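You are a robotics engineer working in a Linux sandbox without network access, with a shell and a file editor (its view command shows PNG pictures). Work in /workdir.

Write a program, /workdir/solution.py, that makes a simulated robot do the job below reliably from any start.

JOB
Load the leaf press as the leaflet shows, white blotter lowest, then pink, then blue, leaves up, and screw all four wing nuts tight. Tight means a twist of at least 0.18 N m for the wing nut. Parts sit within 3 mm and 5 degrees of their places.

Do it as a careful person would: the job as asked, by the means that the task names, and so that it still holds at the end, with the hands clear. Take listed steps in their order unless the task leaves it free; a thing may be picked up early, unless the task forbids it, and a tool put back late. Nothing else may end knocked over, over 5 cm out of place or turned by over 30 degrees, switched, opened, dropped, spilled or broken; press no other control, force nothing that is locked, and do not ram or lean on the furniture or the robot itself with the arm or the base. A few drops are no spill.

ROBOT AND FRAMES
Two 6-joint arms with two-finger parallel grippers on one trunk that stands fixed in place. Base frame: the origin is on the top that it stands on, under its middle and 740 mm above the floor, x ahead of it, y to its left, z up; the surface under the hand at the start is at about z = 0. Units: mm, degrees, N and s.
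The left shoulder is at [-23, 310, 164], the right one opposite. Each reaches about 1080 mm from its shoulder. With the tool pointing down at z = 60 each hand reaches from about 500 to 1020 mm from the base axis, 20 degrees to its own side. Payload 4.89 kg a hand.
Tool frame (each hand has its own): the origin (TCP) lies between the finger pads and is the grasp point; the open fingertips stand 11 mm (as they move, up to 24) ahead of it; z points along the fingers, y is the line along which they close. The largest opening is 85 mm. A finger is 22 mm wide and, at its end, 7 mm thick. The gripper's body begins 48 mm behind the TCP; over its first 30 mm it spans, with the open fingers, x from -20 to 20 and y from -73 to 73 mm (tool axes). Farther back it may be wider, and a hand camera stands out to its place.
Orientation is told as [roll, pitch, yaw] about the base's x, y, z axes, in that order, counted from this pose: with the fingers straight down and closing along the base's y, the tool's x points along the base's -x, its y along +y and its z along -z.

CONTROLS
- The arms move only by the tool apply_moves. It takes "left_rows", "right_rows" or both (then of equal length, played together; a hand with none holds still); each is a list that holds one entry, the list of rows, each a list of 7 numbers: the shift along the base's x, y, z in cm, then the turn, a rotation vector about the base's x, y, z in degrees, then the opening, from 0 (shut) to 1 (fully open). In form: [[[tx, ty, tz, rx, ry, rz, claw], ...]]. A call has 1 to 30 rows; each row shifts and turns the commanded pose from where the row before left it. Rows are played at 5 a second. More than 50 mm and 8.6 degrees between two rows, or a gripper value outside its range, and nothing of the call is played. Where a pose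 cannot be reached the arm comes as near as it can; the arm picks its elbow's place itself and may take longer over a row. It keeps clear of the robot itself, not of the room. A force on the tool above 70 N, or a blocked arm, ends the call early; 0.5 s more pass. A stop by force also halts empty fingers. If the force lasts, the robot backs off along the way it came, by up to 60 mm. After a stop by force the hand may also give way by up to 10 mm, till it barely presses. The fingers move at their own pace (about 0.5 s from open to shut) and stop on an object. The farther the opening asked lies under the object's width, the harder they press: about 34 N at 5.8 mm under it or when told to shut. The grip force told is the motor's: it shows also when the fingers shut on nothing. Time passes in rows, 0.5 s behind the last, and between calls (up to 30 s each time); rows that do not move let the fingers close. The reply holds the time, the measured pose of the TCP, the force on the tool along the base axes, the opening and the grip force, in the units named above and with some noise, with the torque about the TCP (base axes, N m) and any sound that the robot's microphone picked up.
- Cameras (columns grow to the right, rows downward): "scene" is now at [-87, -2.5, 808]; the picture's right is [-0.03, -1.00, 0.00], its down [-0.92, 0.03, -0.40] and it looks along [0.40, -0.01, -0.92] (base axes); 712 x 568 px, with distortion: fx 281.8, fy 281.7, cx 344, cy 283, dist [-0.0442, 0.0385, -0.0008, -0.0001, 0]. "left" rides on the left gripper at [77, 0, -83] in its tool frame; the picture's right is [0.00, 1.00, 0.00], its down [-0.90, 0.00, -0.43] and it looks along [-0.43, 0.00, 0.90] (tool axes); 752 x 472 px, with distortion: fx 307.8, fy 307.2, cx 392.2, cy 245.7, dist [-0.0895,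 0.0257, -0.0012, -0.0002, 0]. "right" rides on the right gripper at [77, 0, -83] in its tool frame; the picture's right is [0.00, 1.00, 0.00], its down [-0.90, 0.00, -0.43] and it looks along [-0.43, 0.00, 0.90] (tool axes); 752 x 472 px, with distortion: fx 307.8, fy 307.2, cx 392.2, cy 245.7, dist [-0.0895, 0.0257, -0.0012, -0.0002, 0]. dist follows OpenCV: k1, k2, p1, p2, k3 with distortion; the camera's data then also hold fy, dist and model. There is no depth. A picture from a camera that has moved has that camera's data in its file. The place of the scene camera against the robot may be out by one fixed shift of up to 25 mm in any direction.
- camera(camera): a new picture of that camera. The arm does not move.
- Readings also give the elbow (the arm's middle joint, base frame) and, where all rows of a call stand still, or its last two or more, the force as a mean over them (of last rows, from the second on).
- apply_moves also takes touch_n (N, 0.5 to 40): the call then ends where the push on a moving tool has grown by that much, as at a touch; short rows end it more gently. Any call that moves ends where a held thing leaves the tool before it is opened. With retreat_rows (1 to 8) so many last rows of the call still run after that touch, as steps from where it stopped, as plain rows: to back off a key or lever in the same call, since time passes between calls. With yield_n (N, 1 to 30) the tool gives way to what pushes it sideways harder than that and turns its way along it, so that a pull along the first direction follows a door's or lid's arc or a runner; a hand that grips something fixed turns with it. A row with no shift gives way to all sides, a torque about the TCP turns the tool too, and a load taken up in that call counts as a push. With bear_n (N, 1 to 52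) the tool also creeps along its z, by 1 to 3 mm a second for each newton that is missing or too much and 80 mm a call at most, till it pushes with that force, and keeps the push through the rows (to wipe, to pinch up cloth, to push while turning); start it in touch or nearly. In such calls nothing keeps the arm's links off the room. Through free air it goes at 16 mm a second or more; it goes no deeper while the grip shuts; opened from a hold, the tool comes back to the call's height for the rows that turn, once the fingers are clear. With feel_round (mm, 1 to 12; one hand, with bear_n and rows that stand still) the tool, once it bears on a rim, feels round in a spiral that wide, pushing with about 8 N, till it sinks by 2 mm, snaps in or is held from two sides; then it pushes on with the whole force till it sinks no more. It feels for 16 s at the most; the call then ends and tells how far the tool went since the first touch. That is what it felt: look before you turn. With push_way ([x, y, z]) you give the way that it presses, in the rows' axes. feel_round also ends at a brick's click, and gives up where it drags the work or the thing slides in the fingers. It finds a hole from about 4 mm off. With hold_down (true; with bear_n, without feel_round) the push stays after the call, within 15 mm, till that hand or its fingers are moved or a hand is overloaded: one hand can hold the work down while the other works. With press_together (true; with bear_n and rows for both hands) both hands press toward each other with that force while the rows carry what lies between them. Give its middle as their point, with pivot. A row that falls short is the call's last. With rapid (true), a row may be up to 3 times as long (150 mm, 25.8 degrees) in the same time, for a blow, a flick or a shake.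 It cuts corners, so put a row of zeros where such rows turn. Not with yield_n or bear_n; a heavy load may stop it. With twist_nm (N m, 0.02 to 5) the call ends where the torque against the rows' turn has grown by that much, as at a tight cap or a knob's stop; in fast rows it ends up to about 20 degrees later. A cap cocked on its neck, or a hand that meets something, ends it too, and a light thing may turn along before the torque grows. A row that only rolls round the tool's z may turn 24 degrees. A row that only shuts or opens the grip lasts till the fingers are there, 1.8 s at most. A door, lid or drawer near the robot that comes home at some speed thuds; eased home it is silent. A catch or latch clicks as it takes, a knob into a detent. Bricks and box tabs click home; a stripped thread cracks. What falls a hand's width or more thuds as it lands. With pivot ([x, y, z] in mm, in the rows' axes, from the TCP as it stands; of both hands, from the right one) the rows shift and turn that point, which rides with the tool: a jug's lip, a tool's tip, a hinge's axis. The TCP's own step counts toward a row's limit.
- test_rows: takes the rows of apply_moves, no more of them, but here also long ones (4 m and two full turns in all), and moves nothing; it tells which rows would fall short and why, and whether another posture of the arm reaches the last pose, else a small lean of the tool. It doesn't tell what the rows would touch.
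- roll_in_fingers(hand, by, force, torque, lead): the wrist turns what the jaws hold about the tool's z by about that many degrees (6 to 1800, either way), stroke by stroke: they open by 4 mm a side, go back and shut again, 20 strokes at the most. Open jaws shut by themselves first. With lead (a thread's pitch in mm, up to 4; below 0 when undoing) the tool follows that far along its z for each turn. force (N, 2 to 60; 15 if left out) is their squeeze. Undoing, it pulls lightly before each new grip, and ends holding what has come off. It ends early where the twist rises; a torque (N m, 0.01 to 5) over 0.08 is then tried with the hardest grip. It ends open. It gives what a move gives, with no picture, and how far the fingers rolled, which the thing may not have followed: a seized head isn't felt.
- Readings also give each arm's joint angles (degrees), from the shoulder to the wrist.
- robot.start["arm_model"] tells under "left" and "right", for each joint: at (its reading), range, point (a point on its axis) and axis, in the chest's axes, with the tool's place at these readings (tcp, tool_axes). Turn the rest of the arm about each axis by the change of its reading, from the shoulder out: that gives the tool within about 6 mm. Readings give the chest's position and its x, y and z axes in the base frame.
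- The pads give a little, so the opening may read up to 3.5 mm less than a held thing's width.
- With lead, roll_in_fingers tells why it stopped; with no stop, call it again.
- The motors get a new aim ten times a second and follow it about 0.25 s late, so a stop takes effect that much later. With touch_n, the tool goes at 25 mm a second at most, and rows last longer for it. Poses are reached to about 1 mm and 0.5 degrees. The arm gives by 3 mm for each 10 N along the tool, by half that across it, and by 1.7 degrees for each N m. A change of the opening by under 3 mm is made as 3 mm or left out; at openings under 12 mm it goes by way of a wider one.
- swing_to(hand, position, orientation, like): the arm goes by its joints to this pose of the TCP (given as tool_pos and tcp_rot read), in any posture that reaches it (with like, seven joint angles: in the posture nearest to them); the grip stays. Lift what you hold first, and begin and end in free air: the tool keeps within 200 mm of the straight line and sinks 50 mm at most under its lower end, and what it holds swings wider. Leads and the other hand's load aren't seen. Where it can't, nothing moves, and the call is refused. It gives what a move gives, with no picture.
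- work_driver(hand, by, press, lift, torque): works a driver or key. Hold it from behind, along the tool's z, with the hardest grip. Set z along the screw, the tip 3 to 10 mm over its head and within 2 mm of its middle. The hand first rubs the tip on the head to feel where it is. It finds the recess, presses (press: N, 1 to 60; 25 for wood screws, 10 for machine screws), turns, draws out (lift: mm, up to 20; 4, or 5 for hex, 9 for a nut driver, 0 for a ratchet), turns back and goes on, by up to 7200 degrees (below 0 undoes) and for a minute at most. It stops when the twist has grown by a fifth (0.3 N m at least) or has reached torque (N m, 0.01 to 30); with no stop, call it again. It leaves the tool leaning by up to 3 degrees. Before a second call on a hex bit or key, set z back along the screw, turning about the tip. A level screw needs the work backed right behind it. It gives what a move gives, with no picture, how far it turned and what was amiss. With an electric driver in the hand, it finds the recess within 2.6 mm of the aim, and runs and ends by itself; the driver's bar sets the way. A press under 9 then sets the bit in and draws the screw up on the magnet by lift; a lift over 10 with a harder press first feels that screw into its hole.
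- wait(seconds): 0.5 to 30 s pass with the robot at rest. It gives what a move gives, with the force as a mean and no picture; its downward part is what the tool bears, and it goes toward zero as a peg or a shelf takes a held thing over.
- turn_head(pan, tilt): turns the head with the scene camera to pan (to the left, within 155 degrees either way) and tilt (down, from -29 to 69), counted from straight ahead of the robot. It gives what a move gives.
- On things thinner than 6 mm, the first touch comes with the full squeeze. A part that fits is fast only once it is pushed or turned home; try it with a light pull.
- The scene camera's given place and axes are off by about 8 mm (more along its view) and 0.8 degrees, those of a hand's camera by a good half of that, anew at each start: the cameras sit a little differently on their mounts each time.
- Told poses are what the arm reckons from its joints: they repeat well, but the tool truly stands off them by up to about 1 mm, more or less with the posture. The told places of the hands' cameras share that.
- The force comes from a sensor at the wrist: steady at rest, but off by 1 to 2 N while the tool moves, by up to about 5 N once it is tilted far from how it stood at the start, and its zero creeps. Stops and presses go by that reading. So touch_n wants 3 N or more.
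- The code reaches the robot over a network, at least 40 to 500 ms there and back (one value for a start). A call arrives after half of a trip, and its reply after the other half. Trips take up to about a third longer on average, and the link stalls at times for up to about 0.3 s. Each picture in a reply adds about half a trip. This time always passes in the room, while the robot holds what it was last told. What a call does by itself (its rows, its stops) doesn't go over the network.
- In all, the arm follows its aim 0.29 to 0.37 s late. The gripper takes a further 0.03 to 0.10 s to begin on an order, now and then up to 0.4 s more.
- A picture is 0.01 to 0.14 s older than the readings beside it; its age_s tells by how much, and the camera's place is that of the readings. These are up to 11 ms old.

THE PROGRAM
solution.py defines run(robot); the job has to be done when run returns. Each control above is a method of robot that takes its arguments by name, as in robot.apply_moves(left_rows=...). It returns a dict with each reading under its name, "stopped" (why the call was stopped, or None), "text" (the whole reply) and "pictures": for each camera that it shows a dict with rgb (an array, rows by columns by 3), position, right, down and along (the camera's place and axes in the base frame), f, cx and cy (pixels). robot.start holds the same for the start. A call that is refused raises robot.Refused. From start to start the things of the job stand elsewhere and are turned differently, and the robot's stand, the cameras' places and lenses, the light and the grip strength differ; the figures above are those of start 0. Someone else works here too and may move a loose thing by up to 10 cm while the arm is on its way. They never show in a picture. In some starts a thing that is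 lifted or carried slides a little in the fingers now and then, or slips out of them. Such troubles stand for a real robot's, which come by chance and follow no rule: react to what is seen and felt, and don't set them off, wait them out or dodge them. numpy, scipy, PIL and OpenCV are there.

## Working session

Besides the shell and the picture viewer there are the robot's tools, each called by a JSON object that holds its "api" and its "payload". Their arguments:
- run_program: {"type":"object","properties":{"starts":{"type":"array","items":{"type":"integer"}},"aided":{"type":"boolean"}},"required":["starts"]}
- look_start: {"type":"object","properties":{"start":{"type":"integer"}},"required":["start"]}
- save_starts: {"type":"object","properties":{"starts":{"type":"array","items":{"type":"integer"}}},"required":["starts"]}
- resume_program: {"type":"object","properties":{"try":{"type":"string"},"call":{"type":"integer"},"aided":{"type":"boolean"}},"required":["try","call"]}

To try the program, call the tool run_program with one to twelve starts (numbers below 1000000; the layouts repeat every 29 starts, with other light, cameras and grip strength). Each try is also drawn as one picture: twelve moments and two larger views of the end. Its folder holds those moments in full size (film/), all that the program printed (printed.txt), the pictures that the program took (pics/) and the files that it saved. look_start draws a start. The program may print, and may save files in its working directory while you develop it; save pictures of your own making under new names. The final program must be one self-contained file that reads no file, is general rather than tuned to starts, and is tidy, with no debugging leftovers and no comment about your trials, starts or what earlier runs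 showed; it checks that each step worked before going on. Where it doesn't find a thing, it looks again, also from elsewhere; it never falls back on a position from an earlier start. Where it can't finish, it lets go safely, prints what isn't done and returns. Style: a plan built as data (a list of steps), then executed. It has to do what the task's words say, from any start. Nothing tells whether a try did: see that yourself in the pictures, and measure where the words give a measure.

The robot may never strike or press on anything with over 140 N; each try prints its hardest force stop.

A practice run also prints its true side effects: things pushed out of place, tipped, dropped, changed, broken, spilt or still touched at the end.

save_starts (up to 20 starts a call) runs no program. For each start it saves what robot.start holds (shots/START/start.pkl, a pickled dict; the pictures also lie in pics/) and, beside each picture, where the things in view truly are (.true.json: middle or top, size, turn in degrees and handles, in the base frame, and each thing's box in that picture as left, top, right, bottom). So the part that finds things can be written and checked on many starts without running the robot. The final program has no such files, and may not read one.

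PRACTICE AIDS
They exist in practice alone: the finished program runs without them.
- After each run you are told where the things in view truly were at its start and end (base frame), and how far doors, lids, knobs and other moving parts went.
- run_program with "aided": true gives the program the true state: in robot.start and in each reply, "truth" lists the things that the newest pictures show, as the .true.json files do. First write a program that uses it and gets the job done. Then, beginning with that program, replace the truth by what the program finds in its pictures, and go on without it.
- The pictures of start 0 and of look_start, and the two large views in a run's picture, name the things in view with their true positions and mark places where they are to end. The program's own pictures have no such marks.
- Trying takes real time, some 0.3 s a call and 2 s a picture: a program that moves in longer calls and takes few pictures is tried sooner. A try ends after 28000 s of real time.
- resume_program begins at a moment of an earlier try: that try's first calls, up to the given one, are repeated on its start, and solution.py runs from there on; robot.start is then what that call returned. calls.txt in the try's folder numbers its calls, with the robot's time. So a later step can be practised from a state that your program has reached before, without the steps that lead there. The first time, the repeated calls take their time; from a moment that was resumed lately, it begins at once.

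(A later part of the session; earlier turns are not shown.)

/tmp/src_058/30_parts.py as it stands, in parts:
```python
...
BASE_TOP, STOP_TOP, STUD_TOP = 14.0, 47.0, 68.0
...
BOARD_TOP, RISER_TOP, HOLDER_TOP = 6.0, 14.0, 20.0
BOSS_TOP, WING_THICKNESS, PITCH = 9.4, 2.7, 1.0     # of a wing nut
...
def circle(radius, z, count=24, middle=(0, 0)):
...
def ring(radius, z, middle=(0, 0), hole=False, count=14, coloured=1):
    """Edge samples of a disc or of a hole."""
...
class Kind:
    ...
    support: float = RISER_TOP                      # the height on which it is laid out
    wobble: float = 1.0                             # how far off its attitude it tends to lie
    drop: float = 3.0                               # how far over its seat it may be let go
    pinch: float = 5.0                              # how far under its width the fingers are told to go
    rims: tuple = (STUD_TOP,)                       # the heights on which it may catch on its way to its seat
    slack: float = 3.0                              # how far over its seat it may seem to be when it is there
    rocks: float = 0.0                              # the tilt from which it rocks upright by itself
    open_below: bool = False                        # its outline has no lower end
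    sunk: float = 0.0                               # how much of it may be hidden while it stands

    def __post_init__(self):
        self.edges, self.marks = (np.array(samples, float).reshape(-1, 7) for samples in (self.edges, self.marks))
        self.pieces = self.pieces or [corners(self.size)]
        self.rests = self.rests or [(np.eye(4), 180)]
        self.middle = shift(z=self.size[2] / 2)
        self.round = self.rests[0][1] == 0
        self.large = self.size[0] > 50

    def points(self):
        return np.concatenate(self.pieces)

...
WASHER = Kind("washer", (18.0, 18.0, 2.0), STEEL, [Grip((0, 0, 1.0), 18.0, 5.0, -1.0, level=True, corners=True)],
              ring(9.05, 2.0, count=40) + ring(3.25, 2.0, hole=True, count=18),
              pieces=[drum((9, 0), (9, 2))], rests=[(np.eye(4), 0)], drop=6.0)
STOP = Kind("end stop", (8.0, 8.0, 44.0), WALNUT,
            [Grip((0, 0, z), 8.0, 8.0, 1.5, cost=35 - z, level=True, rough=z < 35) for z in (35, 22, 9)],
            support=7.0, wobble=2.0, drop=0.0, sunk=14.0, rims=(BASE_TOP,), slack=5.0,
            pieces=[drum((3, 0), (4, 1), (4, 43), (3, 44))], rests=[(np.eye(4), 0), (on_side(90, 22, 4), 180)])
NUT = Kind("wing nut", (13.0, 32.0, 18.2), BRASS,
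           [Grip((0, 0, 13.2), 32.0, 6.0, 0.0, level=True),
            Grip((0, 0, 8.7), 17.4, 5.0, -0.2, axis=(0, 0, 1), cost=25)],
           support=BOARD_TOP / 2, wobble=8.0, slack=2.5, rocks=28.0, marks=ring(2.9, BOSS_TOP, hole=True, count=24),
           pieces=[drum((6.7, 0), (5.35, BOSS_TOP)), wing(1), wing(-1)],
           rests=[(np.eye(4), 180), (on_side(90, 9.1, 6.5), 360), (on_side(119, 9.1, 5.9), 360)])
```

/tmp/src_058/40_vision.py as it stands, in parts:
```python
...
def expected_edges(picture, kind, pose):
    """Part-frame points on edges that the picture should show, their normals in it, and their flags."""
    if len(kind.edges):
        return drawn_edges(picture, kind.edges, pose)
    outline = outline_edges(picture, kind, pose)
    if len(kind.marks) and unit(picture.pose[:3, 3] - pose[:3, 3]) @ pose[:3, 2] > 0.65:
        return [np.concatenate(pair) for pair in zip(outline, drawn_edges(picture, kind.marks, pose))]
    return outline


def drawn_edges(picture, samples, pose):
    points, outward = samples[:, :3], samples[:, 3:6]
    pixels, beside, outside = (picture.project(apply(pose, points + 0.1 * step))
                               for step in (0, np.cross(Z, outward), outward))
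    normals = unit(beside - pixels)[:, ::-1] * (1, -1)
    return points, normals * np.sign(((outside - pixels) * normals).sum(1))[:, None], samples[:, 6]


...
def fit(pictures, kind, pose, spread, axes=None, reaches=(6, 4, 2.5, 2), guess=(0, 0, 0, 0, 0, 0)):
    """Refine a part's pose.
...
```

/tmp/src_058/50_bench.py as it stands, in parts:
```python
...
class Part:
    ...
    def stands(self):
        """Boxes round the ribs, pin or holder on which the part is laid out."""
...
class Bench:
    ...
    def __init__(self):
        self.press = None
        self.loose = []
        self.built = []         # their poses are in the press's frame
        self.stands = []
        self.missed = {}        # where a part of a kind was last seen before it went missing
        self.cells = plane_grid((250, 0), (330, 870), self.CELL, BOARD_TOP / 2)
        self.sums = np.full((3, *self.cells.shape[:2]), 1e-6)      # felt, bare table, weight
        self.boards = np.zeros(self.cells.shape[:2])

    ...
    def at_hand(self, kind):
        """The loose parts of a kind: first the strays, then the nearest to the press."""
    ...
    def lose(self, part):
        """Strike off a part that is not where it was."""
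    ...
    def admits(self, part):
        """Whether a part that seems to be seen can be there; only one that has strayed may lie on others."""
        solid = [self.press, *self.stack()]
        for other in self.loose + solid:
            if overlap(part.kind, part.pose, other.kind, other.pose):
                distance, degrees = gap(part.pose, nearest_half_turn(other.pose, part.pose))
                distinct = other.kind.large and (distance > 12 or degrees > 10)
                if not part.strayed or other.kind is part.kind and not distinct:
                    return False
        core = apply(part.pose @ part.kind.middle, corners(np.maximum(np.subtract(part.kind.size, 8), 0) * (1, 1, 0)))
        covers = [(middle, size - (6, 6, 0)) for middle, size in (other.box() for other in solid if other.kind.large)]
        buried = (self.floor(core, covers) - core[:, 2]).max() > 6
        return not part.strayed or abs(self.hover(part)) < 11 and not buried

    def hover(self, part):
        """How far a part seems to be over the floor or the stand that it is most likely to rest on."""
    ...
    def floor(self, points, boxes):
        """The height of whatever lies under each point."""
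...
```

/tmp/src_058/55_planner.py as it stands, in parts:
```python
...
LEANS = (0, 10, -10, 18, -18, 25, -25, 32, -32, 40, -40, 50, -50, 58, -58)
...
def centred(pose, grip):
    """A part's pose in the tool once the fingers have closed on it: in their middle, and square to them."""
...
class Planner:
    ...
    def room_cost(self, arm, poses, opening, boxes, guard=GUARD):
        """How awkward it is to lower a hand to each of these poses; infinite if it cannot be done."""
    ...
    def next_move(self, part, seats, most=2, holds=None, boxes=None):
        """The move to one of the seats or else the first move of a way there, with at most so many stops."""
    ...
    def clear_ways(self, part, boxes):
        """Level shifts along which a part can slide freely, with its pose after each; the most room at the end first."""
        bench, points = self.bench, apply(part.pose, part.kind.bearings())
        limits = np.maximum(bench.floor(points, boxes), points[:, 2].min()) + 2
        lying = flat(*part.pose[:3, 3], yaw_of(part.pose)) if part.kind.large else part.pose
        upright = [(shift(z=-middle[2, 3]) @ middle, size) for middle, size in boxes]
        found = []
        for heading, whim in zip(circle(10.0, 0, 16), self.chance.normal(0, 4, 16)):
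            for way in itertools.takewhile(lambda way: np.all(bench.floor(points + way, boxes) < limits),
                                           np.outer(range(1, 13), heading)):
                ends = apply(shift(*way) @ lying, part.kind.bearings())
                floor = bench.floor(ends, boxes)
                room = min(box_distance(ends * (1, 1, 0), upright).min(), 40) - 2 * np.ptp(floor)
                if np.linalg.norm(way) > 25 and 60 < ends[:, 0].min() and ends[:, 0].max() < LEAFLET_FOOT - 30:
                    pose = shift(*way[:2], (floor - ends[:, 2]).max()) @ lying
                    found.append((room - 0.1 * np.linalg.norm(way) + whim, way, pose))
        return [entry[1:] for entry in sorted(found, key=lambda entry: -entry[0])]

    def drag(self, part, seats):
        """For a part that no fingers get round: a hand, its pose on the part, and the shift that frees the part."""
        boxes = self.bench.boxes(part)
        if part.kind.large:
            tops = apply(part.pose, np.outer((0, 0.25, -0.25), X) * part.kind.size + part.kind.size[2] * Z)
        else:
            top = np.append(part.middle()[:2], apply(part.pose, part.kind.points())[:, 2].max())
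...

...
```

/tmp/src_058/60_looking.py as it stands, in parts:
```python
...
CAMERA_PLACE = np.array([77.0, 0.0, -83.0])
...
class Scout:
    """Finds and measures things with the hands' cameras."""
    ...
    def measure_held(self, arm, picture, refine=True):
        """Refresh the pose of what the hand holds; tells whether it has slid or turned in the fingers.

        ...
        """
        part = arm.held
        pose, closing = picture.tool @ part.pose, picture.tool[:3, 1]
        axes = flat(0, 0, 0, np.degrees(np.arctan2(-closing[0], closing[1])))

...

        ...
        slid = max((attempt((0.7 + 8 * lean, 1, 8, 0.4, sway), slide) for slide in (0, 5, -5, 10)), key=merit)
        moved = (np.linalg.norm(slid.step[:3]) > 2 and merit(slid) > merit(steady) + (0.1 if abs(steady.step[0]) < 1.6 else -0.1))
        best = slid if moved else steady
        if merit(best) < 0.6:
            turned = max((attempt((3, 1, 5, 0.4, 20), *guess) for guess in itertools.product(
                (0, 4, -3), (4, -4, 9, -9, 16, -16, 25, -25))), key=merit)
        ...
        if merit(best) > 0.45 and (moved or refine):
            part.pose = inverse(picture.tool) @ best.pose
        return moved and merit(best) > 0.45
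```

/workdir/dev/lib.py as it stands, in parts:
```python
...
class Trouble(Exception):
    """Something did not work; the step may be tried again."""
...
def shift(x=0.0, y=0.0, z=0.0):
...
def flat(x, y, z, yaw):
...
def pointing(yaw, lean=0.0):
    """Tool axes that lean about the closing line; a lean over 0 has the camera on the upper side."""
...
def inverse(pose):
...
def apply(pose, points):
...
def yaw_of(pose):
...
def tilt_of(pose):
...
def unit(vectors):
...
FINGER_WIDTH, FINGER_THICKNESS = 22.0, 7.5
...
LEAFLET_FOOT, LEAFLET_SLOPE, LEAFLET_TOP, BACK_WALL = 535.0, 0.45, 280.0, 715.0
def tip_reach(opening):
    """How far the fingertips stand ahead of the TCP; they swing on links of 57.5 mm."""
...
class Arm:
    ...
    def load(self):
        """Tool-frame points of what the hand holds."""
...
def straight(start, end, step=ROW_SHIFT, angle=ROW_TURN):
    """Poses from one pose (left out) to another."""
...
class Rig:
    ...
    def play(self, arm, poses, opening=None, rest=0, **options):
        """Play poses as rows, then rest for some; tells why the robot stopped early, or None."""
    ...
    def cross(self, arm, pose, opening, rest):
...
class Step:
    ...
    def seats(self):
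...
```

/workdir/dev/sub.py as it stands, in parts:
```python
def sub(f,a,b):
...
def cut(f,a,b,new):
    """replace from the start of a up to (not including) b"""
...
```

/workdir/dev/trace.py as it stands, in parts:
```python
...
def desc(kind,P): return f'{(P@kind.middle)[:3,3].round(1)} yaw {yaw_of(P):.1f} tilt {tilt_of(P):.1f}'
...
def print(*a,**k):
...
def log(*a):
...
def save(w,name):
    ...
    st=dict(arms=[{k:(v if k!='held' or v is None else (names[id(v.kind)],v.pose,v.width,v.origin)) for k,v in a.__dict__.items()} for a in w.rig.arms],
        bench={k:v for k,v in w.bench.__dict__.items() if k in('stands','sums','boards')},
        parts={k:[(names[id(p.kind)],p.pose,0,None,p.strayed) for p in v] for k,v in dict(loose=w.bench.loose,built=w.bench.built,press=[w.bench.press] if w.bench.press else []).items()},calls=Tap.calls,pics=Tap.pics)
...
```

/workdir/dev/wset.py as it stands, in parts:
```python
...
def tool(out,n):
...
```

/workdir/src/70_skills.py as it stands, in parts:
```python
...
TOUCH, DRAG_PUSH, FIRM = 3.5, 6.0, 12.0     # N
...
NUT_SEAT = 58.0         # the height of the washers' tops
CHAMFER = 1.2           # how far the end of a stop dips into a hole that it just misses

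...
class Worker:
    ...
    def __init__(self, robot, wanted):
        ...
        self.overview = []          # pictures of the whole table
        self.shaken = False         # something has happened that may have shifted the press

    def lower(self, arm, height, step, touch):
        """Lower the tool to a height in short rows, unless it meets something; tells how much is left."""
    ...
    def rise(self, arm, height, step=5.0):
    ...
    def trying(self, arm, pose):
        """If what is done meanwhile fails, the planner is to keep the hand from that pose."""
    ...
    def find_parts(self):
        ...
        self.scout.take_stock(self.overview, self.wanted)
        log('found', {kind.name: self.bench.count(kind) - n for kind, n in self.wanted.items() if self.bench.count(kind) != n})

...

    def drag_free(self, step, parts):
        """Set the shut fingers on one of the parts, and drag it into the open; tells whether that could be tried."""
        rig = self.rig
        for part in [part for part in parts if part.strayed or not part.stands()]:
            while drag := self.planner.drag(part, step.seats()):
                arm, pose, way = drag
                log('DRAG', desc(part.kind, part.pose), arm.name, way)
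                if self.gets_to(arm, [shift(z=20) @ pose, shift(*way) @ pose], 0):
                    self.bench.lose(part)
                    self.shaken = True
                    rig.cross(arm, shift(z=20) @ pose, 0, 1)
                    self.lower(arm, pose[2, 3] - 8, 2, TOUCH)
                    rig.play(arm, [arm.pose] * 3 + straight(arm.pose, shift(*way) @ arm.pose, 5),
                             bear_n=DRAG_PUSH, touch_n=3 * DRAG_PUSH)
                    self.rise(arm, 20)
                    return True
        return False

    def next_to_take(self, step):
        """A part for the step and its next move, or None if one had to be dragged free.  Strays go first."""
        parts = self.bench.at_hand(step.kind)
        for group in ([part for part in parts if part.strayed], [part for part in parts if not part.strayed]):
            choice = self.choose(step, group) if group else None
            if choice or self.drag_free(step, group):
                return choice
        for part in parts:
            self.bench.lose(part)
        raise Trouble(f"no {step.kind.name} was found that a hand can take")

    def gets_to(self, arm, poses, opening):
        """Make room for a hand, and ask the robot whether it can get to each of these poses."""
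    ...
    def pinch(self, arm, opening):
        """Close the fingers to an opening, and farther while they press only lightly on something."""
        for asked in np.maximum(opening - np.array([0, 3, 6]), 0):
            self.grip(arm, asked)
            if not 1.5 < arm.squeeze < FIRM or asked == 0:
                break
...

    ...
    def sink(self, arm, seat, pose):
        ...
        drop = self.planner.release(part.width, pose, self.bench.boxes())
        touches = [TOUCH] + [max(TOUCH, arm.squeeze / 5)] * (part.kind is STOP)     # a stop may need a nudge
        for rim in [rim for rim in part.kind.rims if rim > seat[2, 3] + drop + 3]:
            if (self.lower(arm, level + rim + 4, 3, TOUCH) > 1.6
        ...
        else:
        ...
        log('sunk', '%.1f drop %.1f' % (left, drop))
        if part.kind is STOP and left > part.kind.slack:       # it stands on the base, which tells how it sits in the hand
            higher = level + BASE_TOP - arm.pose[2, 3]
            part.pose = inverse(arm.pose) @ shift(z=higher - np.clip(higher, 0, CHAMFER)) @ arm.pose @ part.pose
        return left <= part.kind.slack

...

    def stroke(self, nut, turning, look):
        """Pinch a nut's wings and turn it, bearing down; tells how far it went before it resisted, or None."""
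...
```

```bash
cd /workdir; cat > /tmp/e.py <<'E'
from sub import *
f='30_parts.py'
sub(f,'''    sunk: float = 0.0                               # how much of it may be hidden while it stands
''','''    sunk: float = 0.0                               # how much of it may be hidden while it stands
    wall: float = 0.0                               # how deep a wall under its top's edges looks like the top
    snug: bool = False                              # it fits its seat so closely that it may need a nudge
    play: tuple = (0.4, 1.5, 1.0)                   # by how much it tends to turn as the fingers close
''')
sub(f,'''rests=[(np.eye(4), 0)], drop=6.0)''','''rests=[(np.eye(4), 0)], drop=6.0, snug=True, play=(5.0, 0.2, 1.0))''')
sub(f,'''rims=(BASE_TOP,), slack=5.0,''','''rims=(BASE_TOP,), slack=5.0, snug=True,''')
sub(f,'''           support=BOARD_TOP / 2, wobble=8.0, slack=2.5, rocks=28.0, marks=ring(2.9, BOSS_TOP, hole=True, count=24),
''','''           support=BOARD_TOP / 2, wobble=8.0, slack=2.5, rocks=28.0, play=(0.4, 1.5, 6.0),
           marks=ring(2.9, BOSS_TOP, hole=True, count=24),
''')
f='40_vision.py'
sub(f,'''        return drawn_edges(picture, kind.edges, pose)
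''','''        return drawn_edges(picture, kind.edges, pose, kind.wall)
''')
sub(f,'''def drawn_edges(picture, samples, pose):
    points, outward = samples[:, :3], samples[:, 3:6]
''','''def drawn_edges(picture, samples, pose, wall=0.0):
    points, outward = samples[:, :3], samples[:, 3:6]
    facing = (outward * (apply(inverse(pose), picture.pose[:3, 3]) - points)).sum(1) > 0
    points = points - np.outer(facing, wall * Z)
''')
f='60_looking.py'
cut(f,'''        part = arm.held
        pose, closing = picture.tool''','''        moved = (np.linalg''','''        part, tool = arm.held, picture.tool
        level = flat(0, 0, 0, np.degrees(np.arctan2(-tool[0, 1], tool[1, 1])))
        looks = [part.kind] + [replace(WASHER, wall=1.6)] * (part.kind is WASHER)
        cock, sway, twist = part.kind.play

        def merit(result):
            return (result.quality * min(1, result.shown / 0.25)
                    - 0.004 * np.abs(result.step[[0, 1, 2, 4]]).sum())

        def attempt(axes, spread, slide=0, tip=0):
            guess = [*axes[:3, :3].T @ tool[:3, 2] * slide, 0, tip, 0]
            return max((fit([picture], look, tool @ part.pose, spread, axes, (7, 4, 2.5, 2), guess) for look in looks),
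                       key=merit)
        steady = attempt(level, (1.5, 1, 0.4, cock, sway, twist))
        slid = max((attempt(tool, (0.7, 1, 8, cock, sway, twist), slide) for slide in (0, 5, -5, 10)), key=merit)
''')
sub(f,'''            turned = max((attempt((3, 1, 5, 0.4, 20), *guess) for guess in itertools.product(''','''            turned = max((attempt(level, (3, 1, 5, cock, 20, twist), *guess) for guess in itertools.product(''')
sub(f,'''            part.pose = inverse(picture.tool) @ best.pose''','''            part.pose = inverse(tool) @ best.pose''')
f='50_bench.py'
sub(f,'''        return not part.strayed or abs(self.hover(part)) < 11 and not buried
''','''        within = np.all((self.limits[0] < part.middle()[:2]) & (part.middle()[:2] < self.limits[1]))
        return not part.strayed or within and abs(self.hover(part)) < 11 and not buried
''')
sub(f,'''        self.stands = []
''','''        self.stands = []
        self.limits = (-60, -900), (LEAFLET_FOOT, 900)      # between which a part can have strayed
''')
f='70_skills.py'
sub(f,'''        touches = [TOUCH] + [max(TOUCH, arm.squeeze / 5)] * (part.kind is STOP)     # a stop may need a nudge
''','''        touches = [TOUCH] + [max(TOUCH, arm.squeeze / 5)] * 2 * part.kind.snug
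''')
cut(f,'''        if part.kind is STOP and left > part.kind.slack:''','''        return left <= part.kind.slack''','''        higher = level + part.kind.rims[0] - arm.pose[2, 3]
        if part.kind.snug and left > part.kind.slack and abs(higher) < 7:
            ray = part.pose[:3, 3] - CAMERA_PLACE       # the touch tells where on this line of sight it is
            part.pose = shift(*ray * (higher - np.clip(higher, -0.3, CHAMFER)) / (arm.pose[2, :3] @ ray)) @ part.pose
''')
sub(f,'''CHAMFER = 1.2           # how far the end of a stop dips into a hole that it just misses''','''CHAMFER = 1.2           # how far a part sinks past a rim on which it then catches''')
sub(f,'''            if not 1.5 < arm.squeeze < FIRM or asked == 0:''','''            if arm.squeeze > FIRM or asked == 0:''')
sub(f,'''"""Close the fingers to an opening, and farther while they press only lightly on something."""''','''"""Close the fingers to an opening, and farther if they do not press firmly there."""''')
sub(f,'''            self.bench.lose(part)
            raise Trouble(f"the fingers did not close on the {part.kind.name}")
        arm.held = Part(part.kind, centred(inverse(arm.pose) @ part.pose, hold.grip), min(arm.opening, width), arm.pose)
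''','''            self.bench.lose(part)
            self.fumbles += 1
            raise Trouble(f"the fingers did not close on the {part.kind.name}")
        self.fumbles, grip = 0, hold.grip
        if part.kind is NUT and grip.axis[2]:       # one finger may have got between the wings
            grip = replace(grip, point=(0, 0, arm.opening / 2))
        arm.held = Part(part.kind, centred(inverse(arm.pose) @ part.pose, grip), min(arm.opening, width), arm.pose)
''')
sub(f,'''        self.shaken = False         # something has happened that may have shifted the press
''','''        self.shaken = False         # something has happened that may have shifted the press
        self.fumbles = 0            # grasps that have failed in a row
''')
cut(f,'''    def drag_free(self, step, parts):''','''        for group in ([part''','''    def drag_free(self, step, parts):
        """Shove or drag one of the parts into the open with the shut fingers; tells whether that could be tried."""
        rig, planner = self.rig, self.planner
        for part, pressing in itertools.product(parts, (False, True)):
            if not part.strayed and part.stands() or not pressing and part.kind not in (NUT, STOP):
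                continue
            while stroke := planner.freeing(part, step.seats(), planner.drags if pressing else planner.shoves):
                arm, pose, way = stroke
                log('DRAG' if pressing else 'SHOVE', desc(part.kind, part.pose), arm.name, way, 180 - tilt_of(pose))
                if self.gets_to(arm, [pose, shift(*way) @ pose], 0):
                    self.bench.lose(part)
                    self.shaken, self.fumbles = True, 0
                    with self.trying(arm, pose):
                        rig.cross(arm, shift(z=20) @ pose, 0, 1)
                        self.lower(arm, pose[2, 3] - 8 * pressing, 2, TOUCH)
                    rig.play(arm, [arm.pose] * 3 + straight(arm.pose, shift(*way) @ arm.pose, 5),
                             touch_n=3 * DRAG_PUSH, **({"bear_n": DRAG_PUSH} if pressing else {}))
                    self.rise(arm, 20)
                    return True
        return False

    def next_to_take(self, step):
        """A part for the step and its next move, or None if one had to be dragged free.  Strays go first."""
        parts = self.bench.at_hand(step.kind)
        if self.fumbles > 1 and step.kind in (NUT, STOP) and self.drag_free(step, parts[:1]):
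            return None
''')
sub(f,'''        log('found', {kind''','''        sideways = [part.middle()[1] for part in self.bench.loose]
        self.bench.limits = (-60, min(sideways) - 170), (LEAFLET_FOOT, max(sideways) + 170)
        log('found', {kind''')
f='55_planner.py'
sub(f,'''        upright = [(shift(z=-middle[2, 3]) @ middle, size) for middle, size in boxes]
''','''        upright = [(shift(z=-middle[2, 3]) @ middle, size) for middle, size in boxes]
        upright += [(np.eye(4), (170, 170, 1))] + [(shift(*arm.root[:2]), (230, 230, 1)) for arm in self.rig.arms]
''')
cut(f,'''    def drag(self, part, seats):''','''    def stroke(self''','''    def drags(self, part, way):
        """Poses (cost, pose) of shut fingers that stand on a part, and the shift that takes it along a way."""
        if part.kind.large:
            tops = apply(part.pose, np.outer((0, 0.25, -0.25), X) * part.kind.size + part.kind.size[2] * Z)
        else:
            top = np.append(part.middle()[:2], apply(part.pose, part.kind.points())[:, 2].max())
            tops = [top, *(top + circle(5.0, 0, 6))]
        return [(abs(lean) + 20 * bool(rank),
                 shift(*top) @ pointing(yaw_of(part.pose) + yaw, lean) @ shift(z=-tip_reach(0)))
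                for (rank, top), yaw, lean in itertools.product(enumerate(tops), range(0, 360, 45), (0, 15, -15))], way

    def shoves(self, part, way):
        """Poses (cost, pose) of shut fingers that stand behind a part, and the shift that takes it along a way."""
        ahead, middle = unit(way), part.middle()
        behind = ((middle - apply(part.pose, part.kind.points())) @ ahead).max() + FINGER_THICKNESS + 4
        track = np.linspace(middle - (behind + FINGER_THICKNESS) * ahead, middle + way, 30)
        start = (middle - behind * ahead) * (1, 1, 0) + (self.bench.floor(track, []).max() + 1.5) * Z
        starts = []
        for side, lean in itertools.product((90, -90), LEANS[:1] + LEANS[3:]):
            pose = pointing(np.degrees(np.arctan2(ahead[1], ahead[0])) + side, lean)
            corner = np.array([-np.sign(pose[2, 0].round(3)) * FINGER_WIDTH / 2, 0, tip_reach(0)])
            starts.append((abs(lean), shift(*start) @ pose @ shift(*-corner)))
        return starts, way + (behind - 10) * ahead

    def freeing(self, part, seats, strokes):
        """For a part that no fingers get round: a hand, its pose, and the shift by which it frees the part."""
        boxes, known, tried, fallback = self.bench.boxes(part), {}, Counter(), None

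        def cost(arm, pose):
            key = arm.name, pose.round(1).tobytes()
            if key not in known:
                known[key] = self.room_cost(arm, [shift(z=3) @ pose], 0, boxes)
            return known[key]
        for way, end in self.clear_ways(part, boxes):
            heading = tuple(unit(way).round(2))
            tried[heading] += 1
            if tried[heading] not in (1, 4):
                continue
            starts, way = strokes(part, way)
            ranked = sorted(((more + cost(arm, pose), arm, pose) for more, pose in starts for arm in self.rig.arms),
                            key=lambda entry: entry[0])
            clear = ((arm, pose, way) for total, arm, pose in ranked[:8] if total < np.inf and self.room_cost(
                arm, [shift(z=3) @ step for step in straight(pose, shift(*way) @ pose, 20)], 0, boxes) < np.inf)
            stroke = next(clear, None)
            if stroke and self.next_move(Part(part.kind, end), seats, 1, boxes=boxes):
                return stroke
            fallback = fallback or stroke
        return fallback

''')
E
dev/py /tmp/e.py; dev/build.sh dev/trace.py dev/r1.py
sed -i "s/if k in('stands','sums','boards')/if k in('stands','sums','boards','limits')/" dev/trace.py
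cat > /tmp/a5.py <<'E'
from off import *
lib.log=lambda *a: None
G=pickle.load(open('/tmp/wset.pkl','rb'))
sc=Scout(None,None)
class A: pass
for i,g in enumerate(G):
    a=A(); a.held=Part(WASHER,g['pose'].copy()); s=''; k=0
    for e in g['events'][:14]:
        if e[0]=='pic':
            P=g['pics'][e[1]][1]; P.rgb=np.float32(P.rgb)
            if sc.measure_held(a,P,refine=k==0): s+=' M'
            k+=1
        else:
            k=0; T=e[3]; q=apply(T,a.held.pose[:3,3]); x=unit(T[:3,0]*(1,1,0)); b=unit(T[:3,1]*(1,1,0))
            s+=' %s(%.1f %.1f z%.1f t%.0f)'%('OK' if e[1]<3 else '',q@x,q@b,q[2],tilt_of(T@a.held.pose))
            h=68-q[2]
            if e[1]>3 and abs(h)<7:
                ray=a.held.pose[:3,3]-CAMERA_PLACE; a.held.pose=shift(*ray*(h-np.clip(h,-.3,CHAMFER))/(T[2,:3]@ray))@a.held.pose
    print(i,g['lean'],s[:200])
E
dev/py /tmp/a5.py
```

```text
0 0  OK(0.8 -0.0 z63.2 t4)
1 -10  OK(0.2 -0.3 z59.3 t1)
2 0  OK(-0.1 -0.4 z59.8 t3)
3 -10  OK(-0.3 0.0 z60.6 t1)
4 0  OK(0.0 -0.3 z61.3 t3)
5 -10  M (0.9 0.5 z66.7 t6) (1.0 0.2 z67.3 t8) (1.3 1.4 z67.5 t7)
6 0  OK(-0.6 -0.1 z59.6 t1)
7 -10  M OK(1.2 -0.1 z61.2 t4)
8 0  OK(-0.5 0.1 z61.0 t3)
9 0  OK(0.5 0.1 z60.0 t1)
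10 0  OK(-0.7 -0.0 z60.5 t4)
11 0  OK(-0.3 -0.0 z59.6 t3)
12 10  OK(0.4 0.4 z60.3 t3)
13 10 
14 25  OK(-0.4 -0.3 z59.8 t2)
15 18  OK(0.3 -0.5 z56.3 t1)
16 0  OK(-0.6 -0.3 z59.9 t4)
17 -25 
18 18  OK(-0.0 0.3 z56.1 t1)
19 -18  OK(0.7 -0.2 z56.4 t2)
20 -10  (0.1 0.1 z66.6 t3) (0.2 0.0 z66.6 t3) (1.3 -1.0 z67.8 t2) OK(-0.0 0.3 z59.9 t2)
21 40  OK(0.3 -0.4 z56.1 t1)
22 0 
23 -18  OK(-0.2 -0.4 z55.9 t1)
24 0 
25 0  M (-0.6 0.5 z69.5 t5)
26 -10  (-0.1 -0.2 z71.1 t5) (-3.4 -0.4 z68.0 t7)
27 -18  (-0.1 -0.4 z66.8 t3) OK(-0.3 -0.5 z60.1 t3)
28 18  (-0.4 0.8 z67.9 t1) OK(0.0 -0.3 z59.8 t0)
29 -10  (0.2 -0.4 z66.9 t4) OK(0.0 -0.1 z60.2 t1)
30 0  (-0.1 -0.3 z65.5 t3) (0.8 0.7 z67.7 t6) (2.2 -0.2 z68.8 t8)
31 0  M OK(-0.4 -0.1 z62.3 t1)
32 0  (0.0 0.5 z67.6 t3) OK(-0.6 -0.2 z60.1 t2)
33 -10  OK(0.1 -0.2 z59.8 t1)
34 -18  (-2.1 0.1 z67.8 t4) (-1.4 0.4 z67.0 t4) (-2.7 0.7 z68.1 t5) OK(-0.9 -0.4 z60.3 t4)
35 -25  (-0.5 -0.3 z67.8 t2) (-0.2 -0.1 z67.1 t3) (-1.1 -1.5 z68.3 t2) OK(-0.4 0.5 z60.5 t4)
36 -18  (3.8 -0.2 z67.8 t4) OK(-0.1 -0.0 z59.7 t4)
37 10  OK(-0.3 -0.6 z60.6 t1)
38 0  OK(-0.1 -0.2 z60.6 t2)
39 0  OK(-0.1 -0.3 z59.8 t5)
40 -10  (-0.8 0.9 z68.1 t3) (-2.1 -0.1 z68.6 t3) (-1.8 0.6 z68.0 t3) OK(-0.3 -0.2 z60.8 t2)
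41 -18  OK(-1.5 -0.7 z59.1 t6)
42 -25  (-3.4 0.1 z67.7 t8) (-4.0 0.2 z67.9 t10) (-4.6 0.7 z67.8 t10) (-3.5 0.1 z67.8 t9)
43 -32  (7.8 0.0 z66.1 t2) M
```

```bash
cd /workdir && wc -l src/* && ls dev
```

```text
   111 src/00_head.py
   199 src/10_arm.py
   244 src/20_motion.py
   224 src/30_parts.py
   388 src/40_vision.py
   156 src/50_bench.py
   263 src/55_planner.py
   280 src/60_looking.py
   486 src/70_skills.py
    54 src/80_plan.py
  2405 total
build.sh
cal.py
cal_left.pkl
cal_right.pkl
d8.pkl
drop.py
e1.py
e2.py
e3.py
e4.py
e5.py
e6.py
fitcol.py
guard.py
guard2.py
kin0.py
layouts.pkl
ld.sh
lg.sh
lib.py
mini.py
mk_truth.py
nut_test.py
off.py
ov.py
ov2.py
plan_test.py
py
r1.py
r2.py
res.sh
shorts.txt
sub.py
trace.py
tri.py
truth.pkl
viz.py
wset.py
x1.py
x2.py
x3.py
x4.py
```

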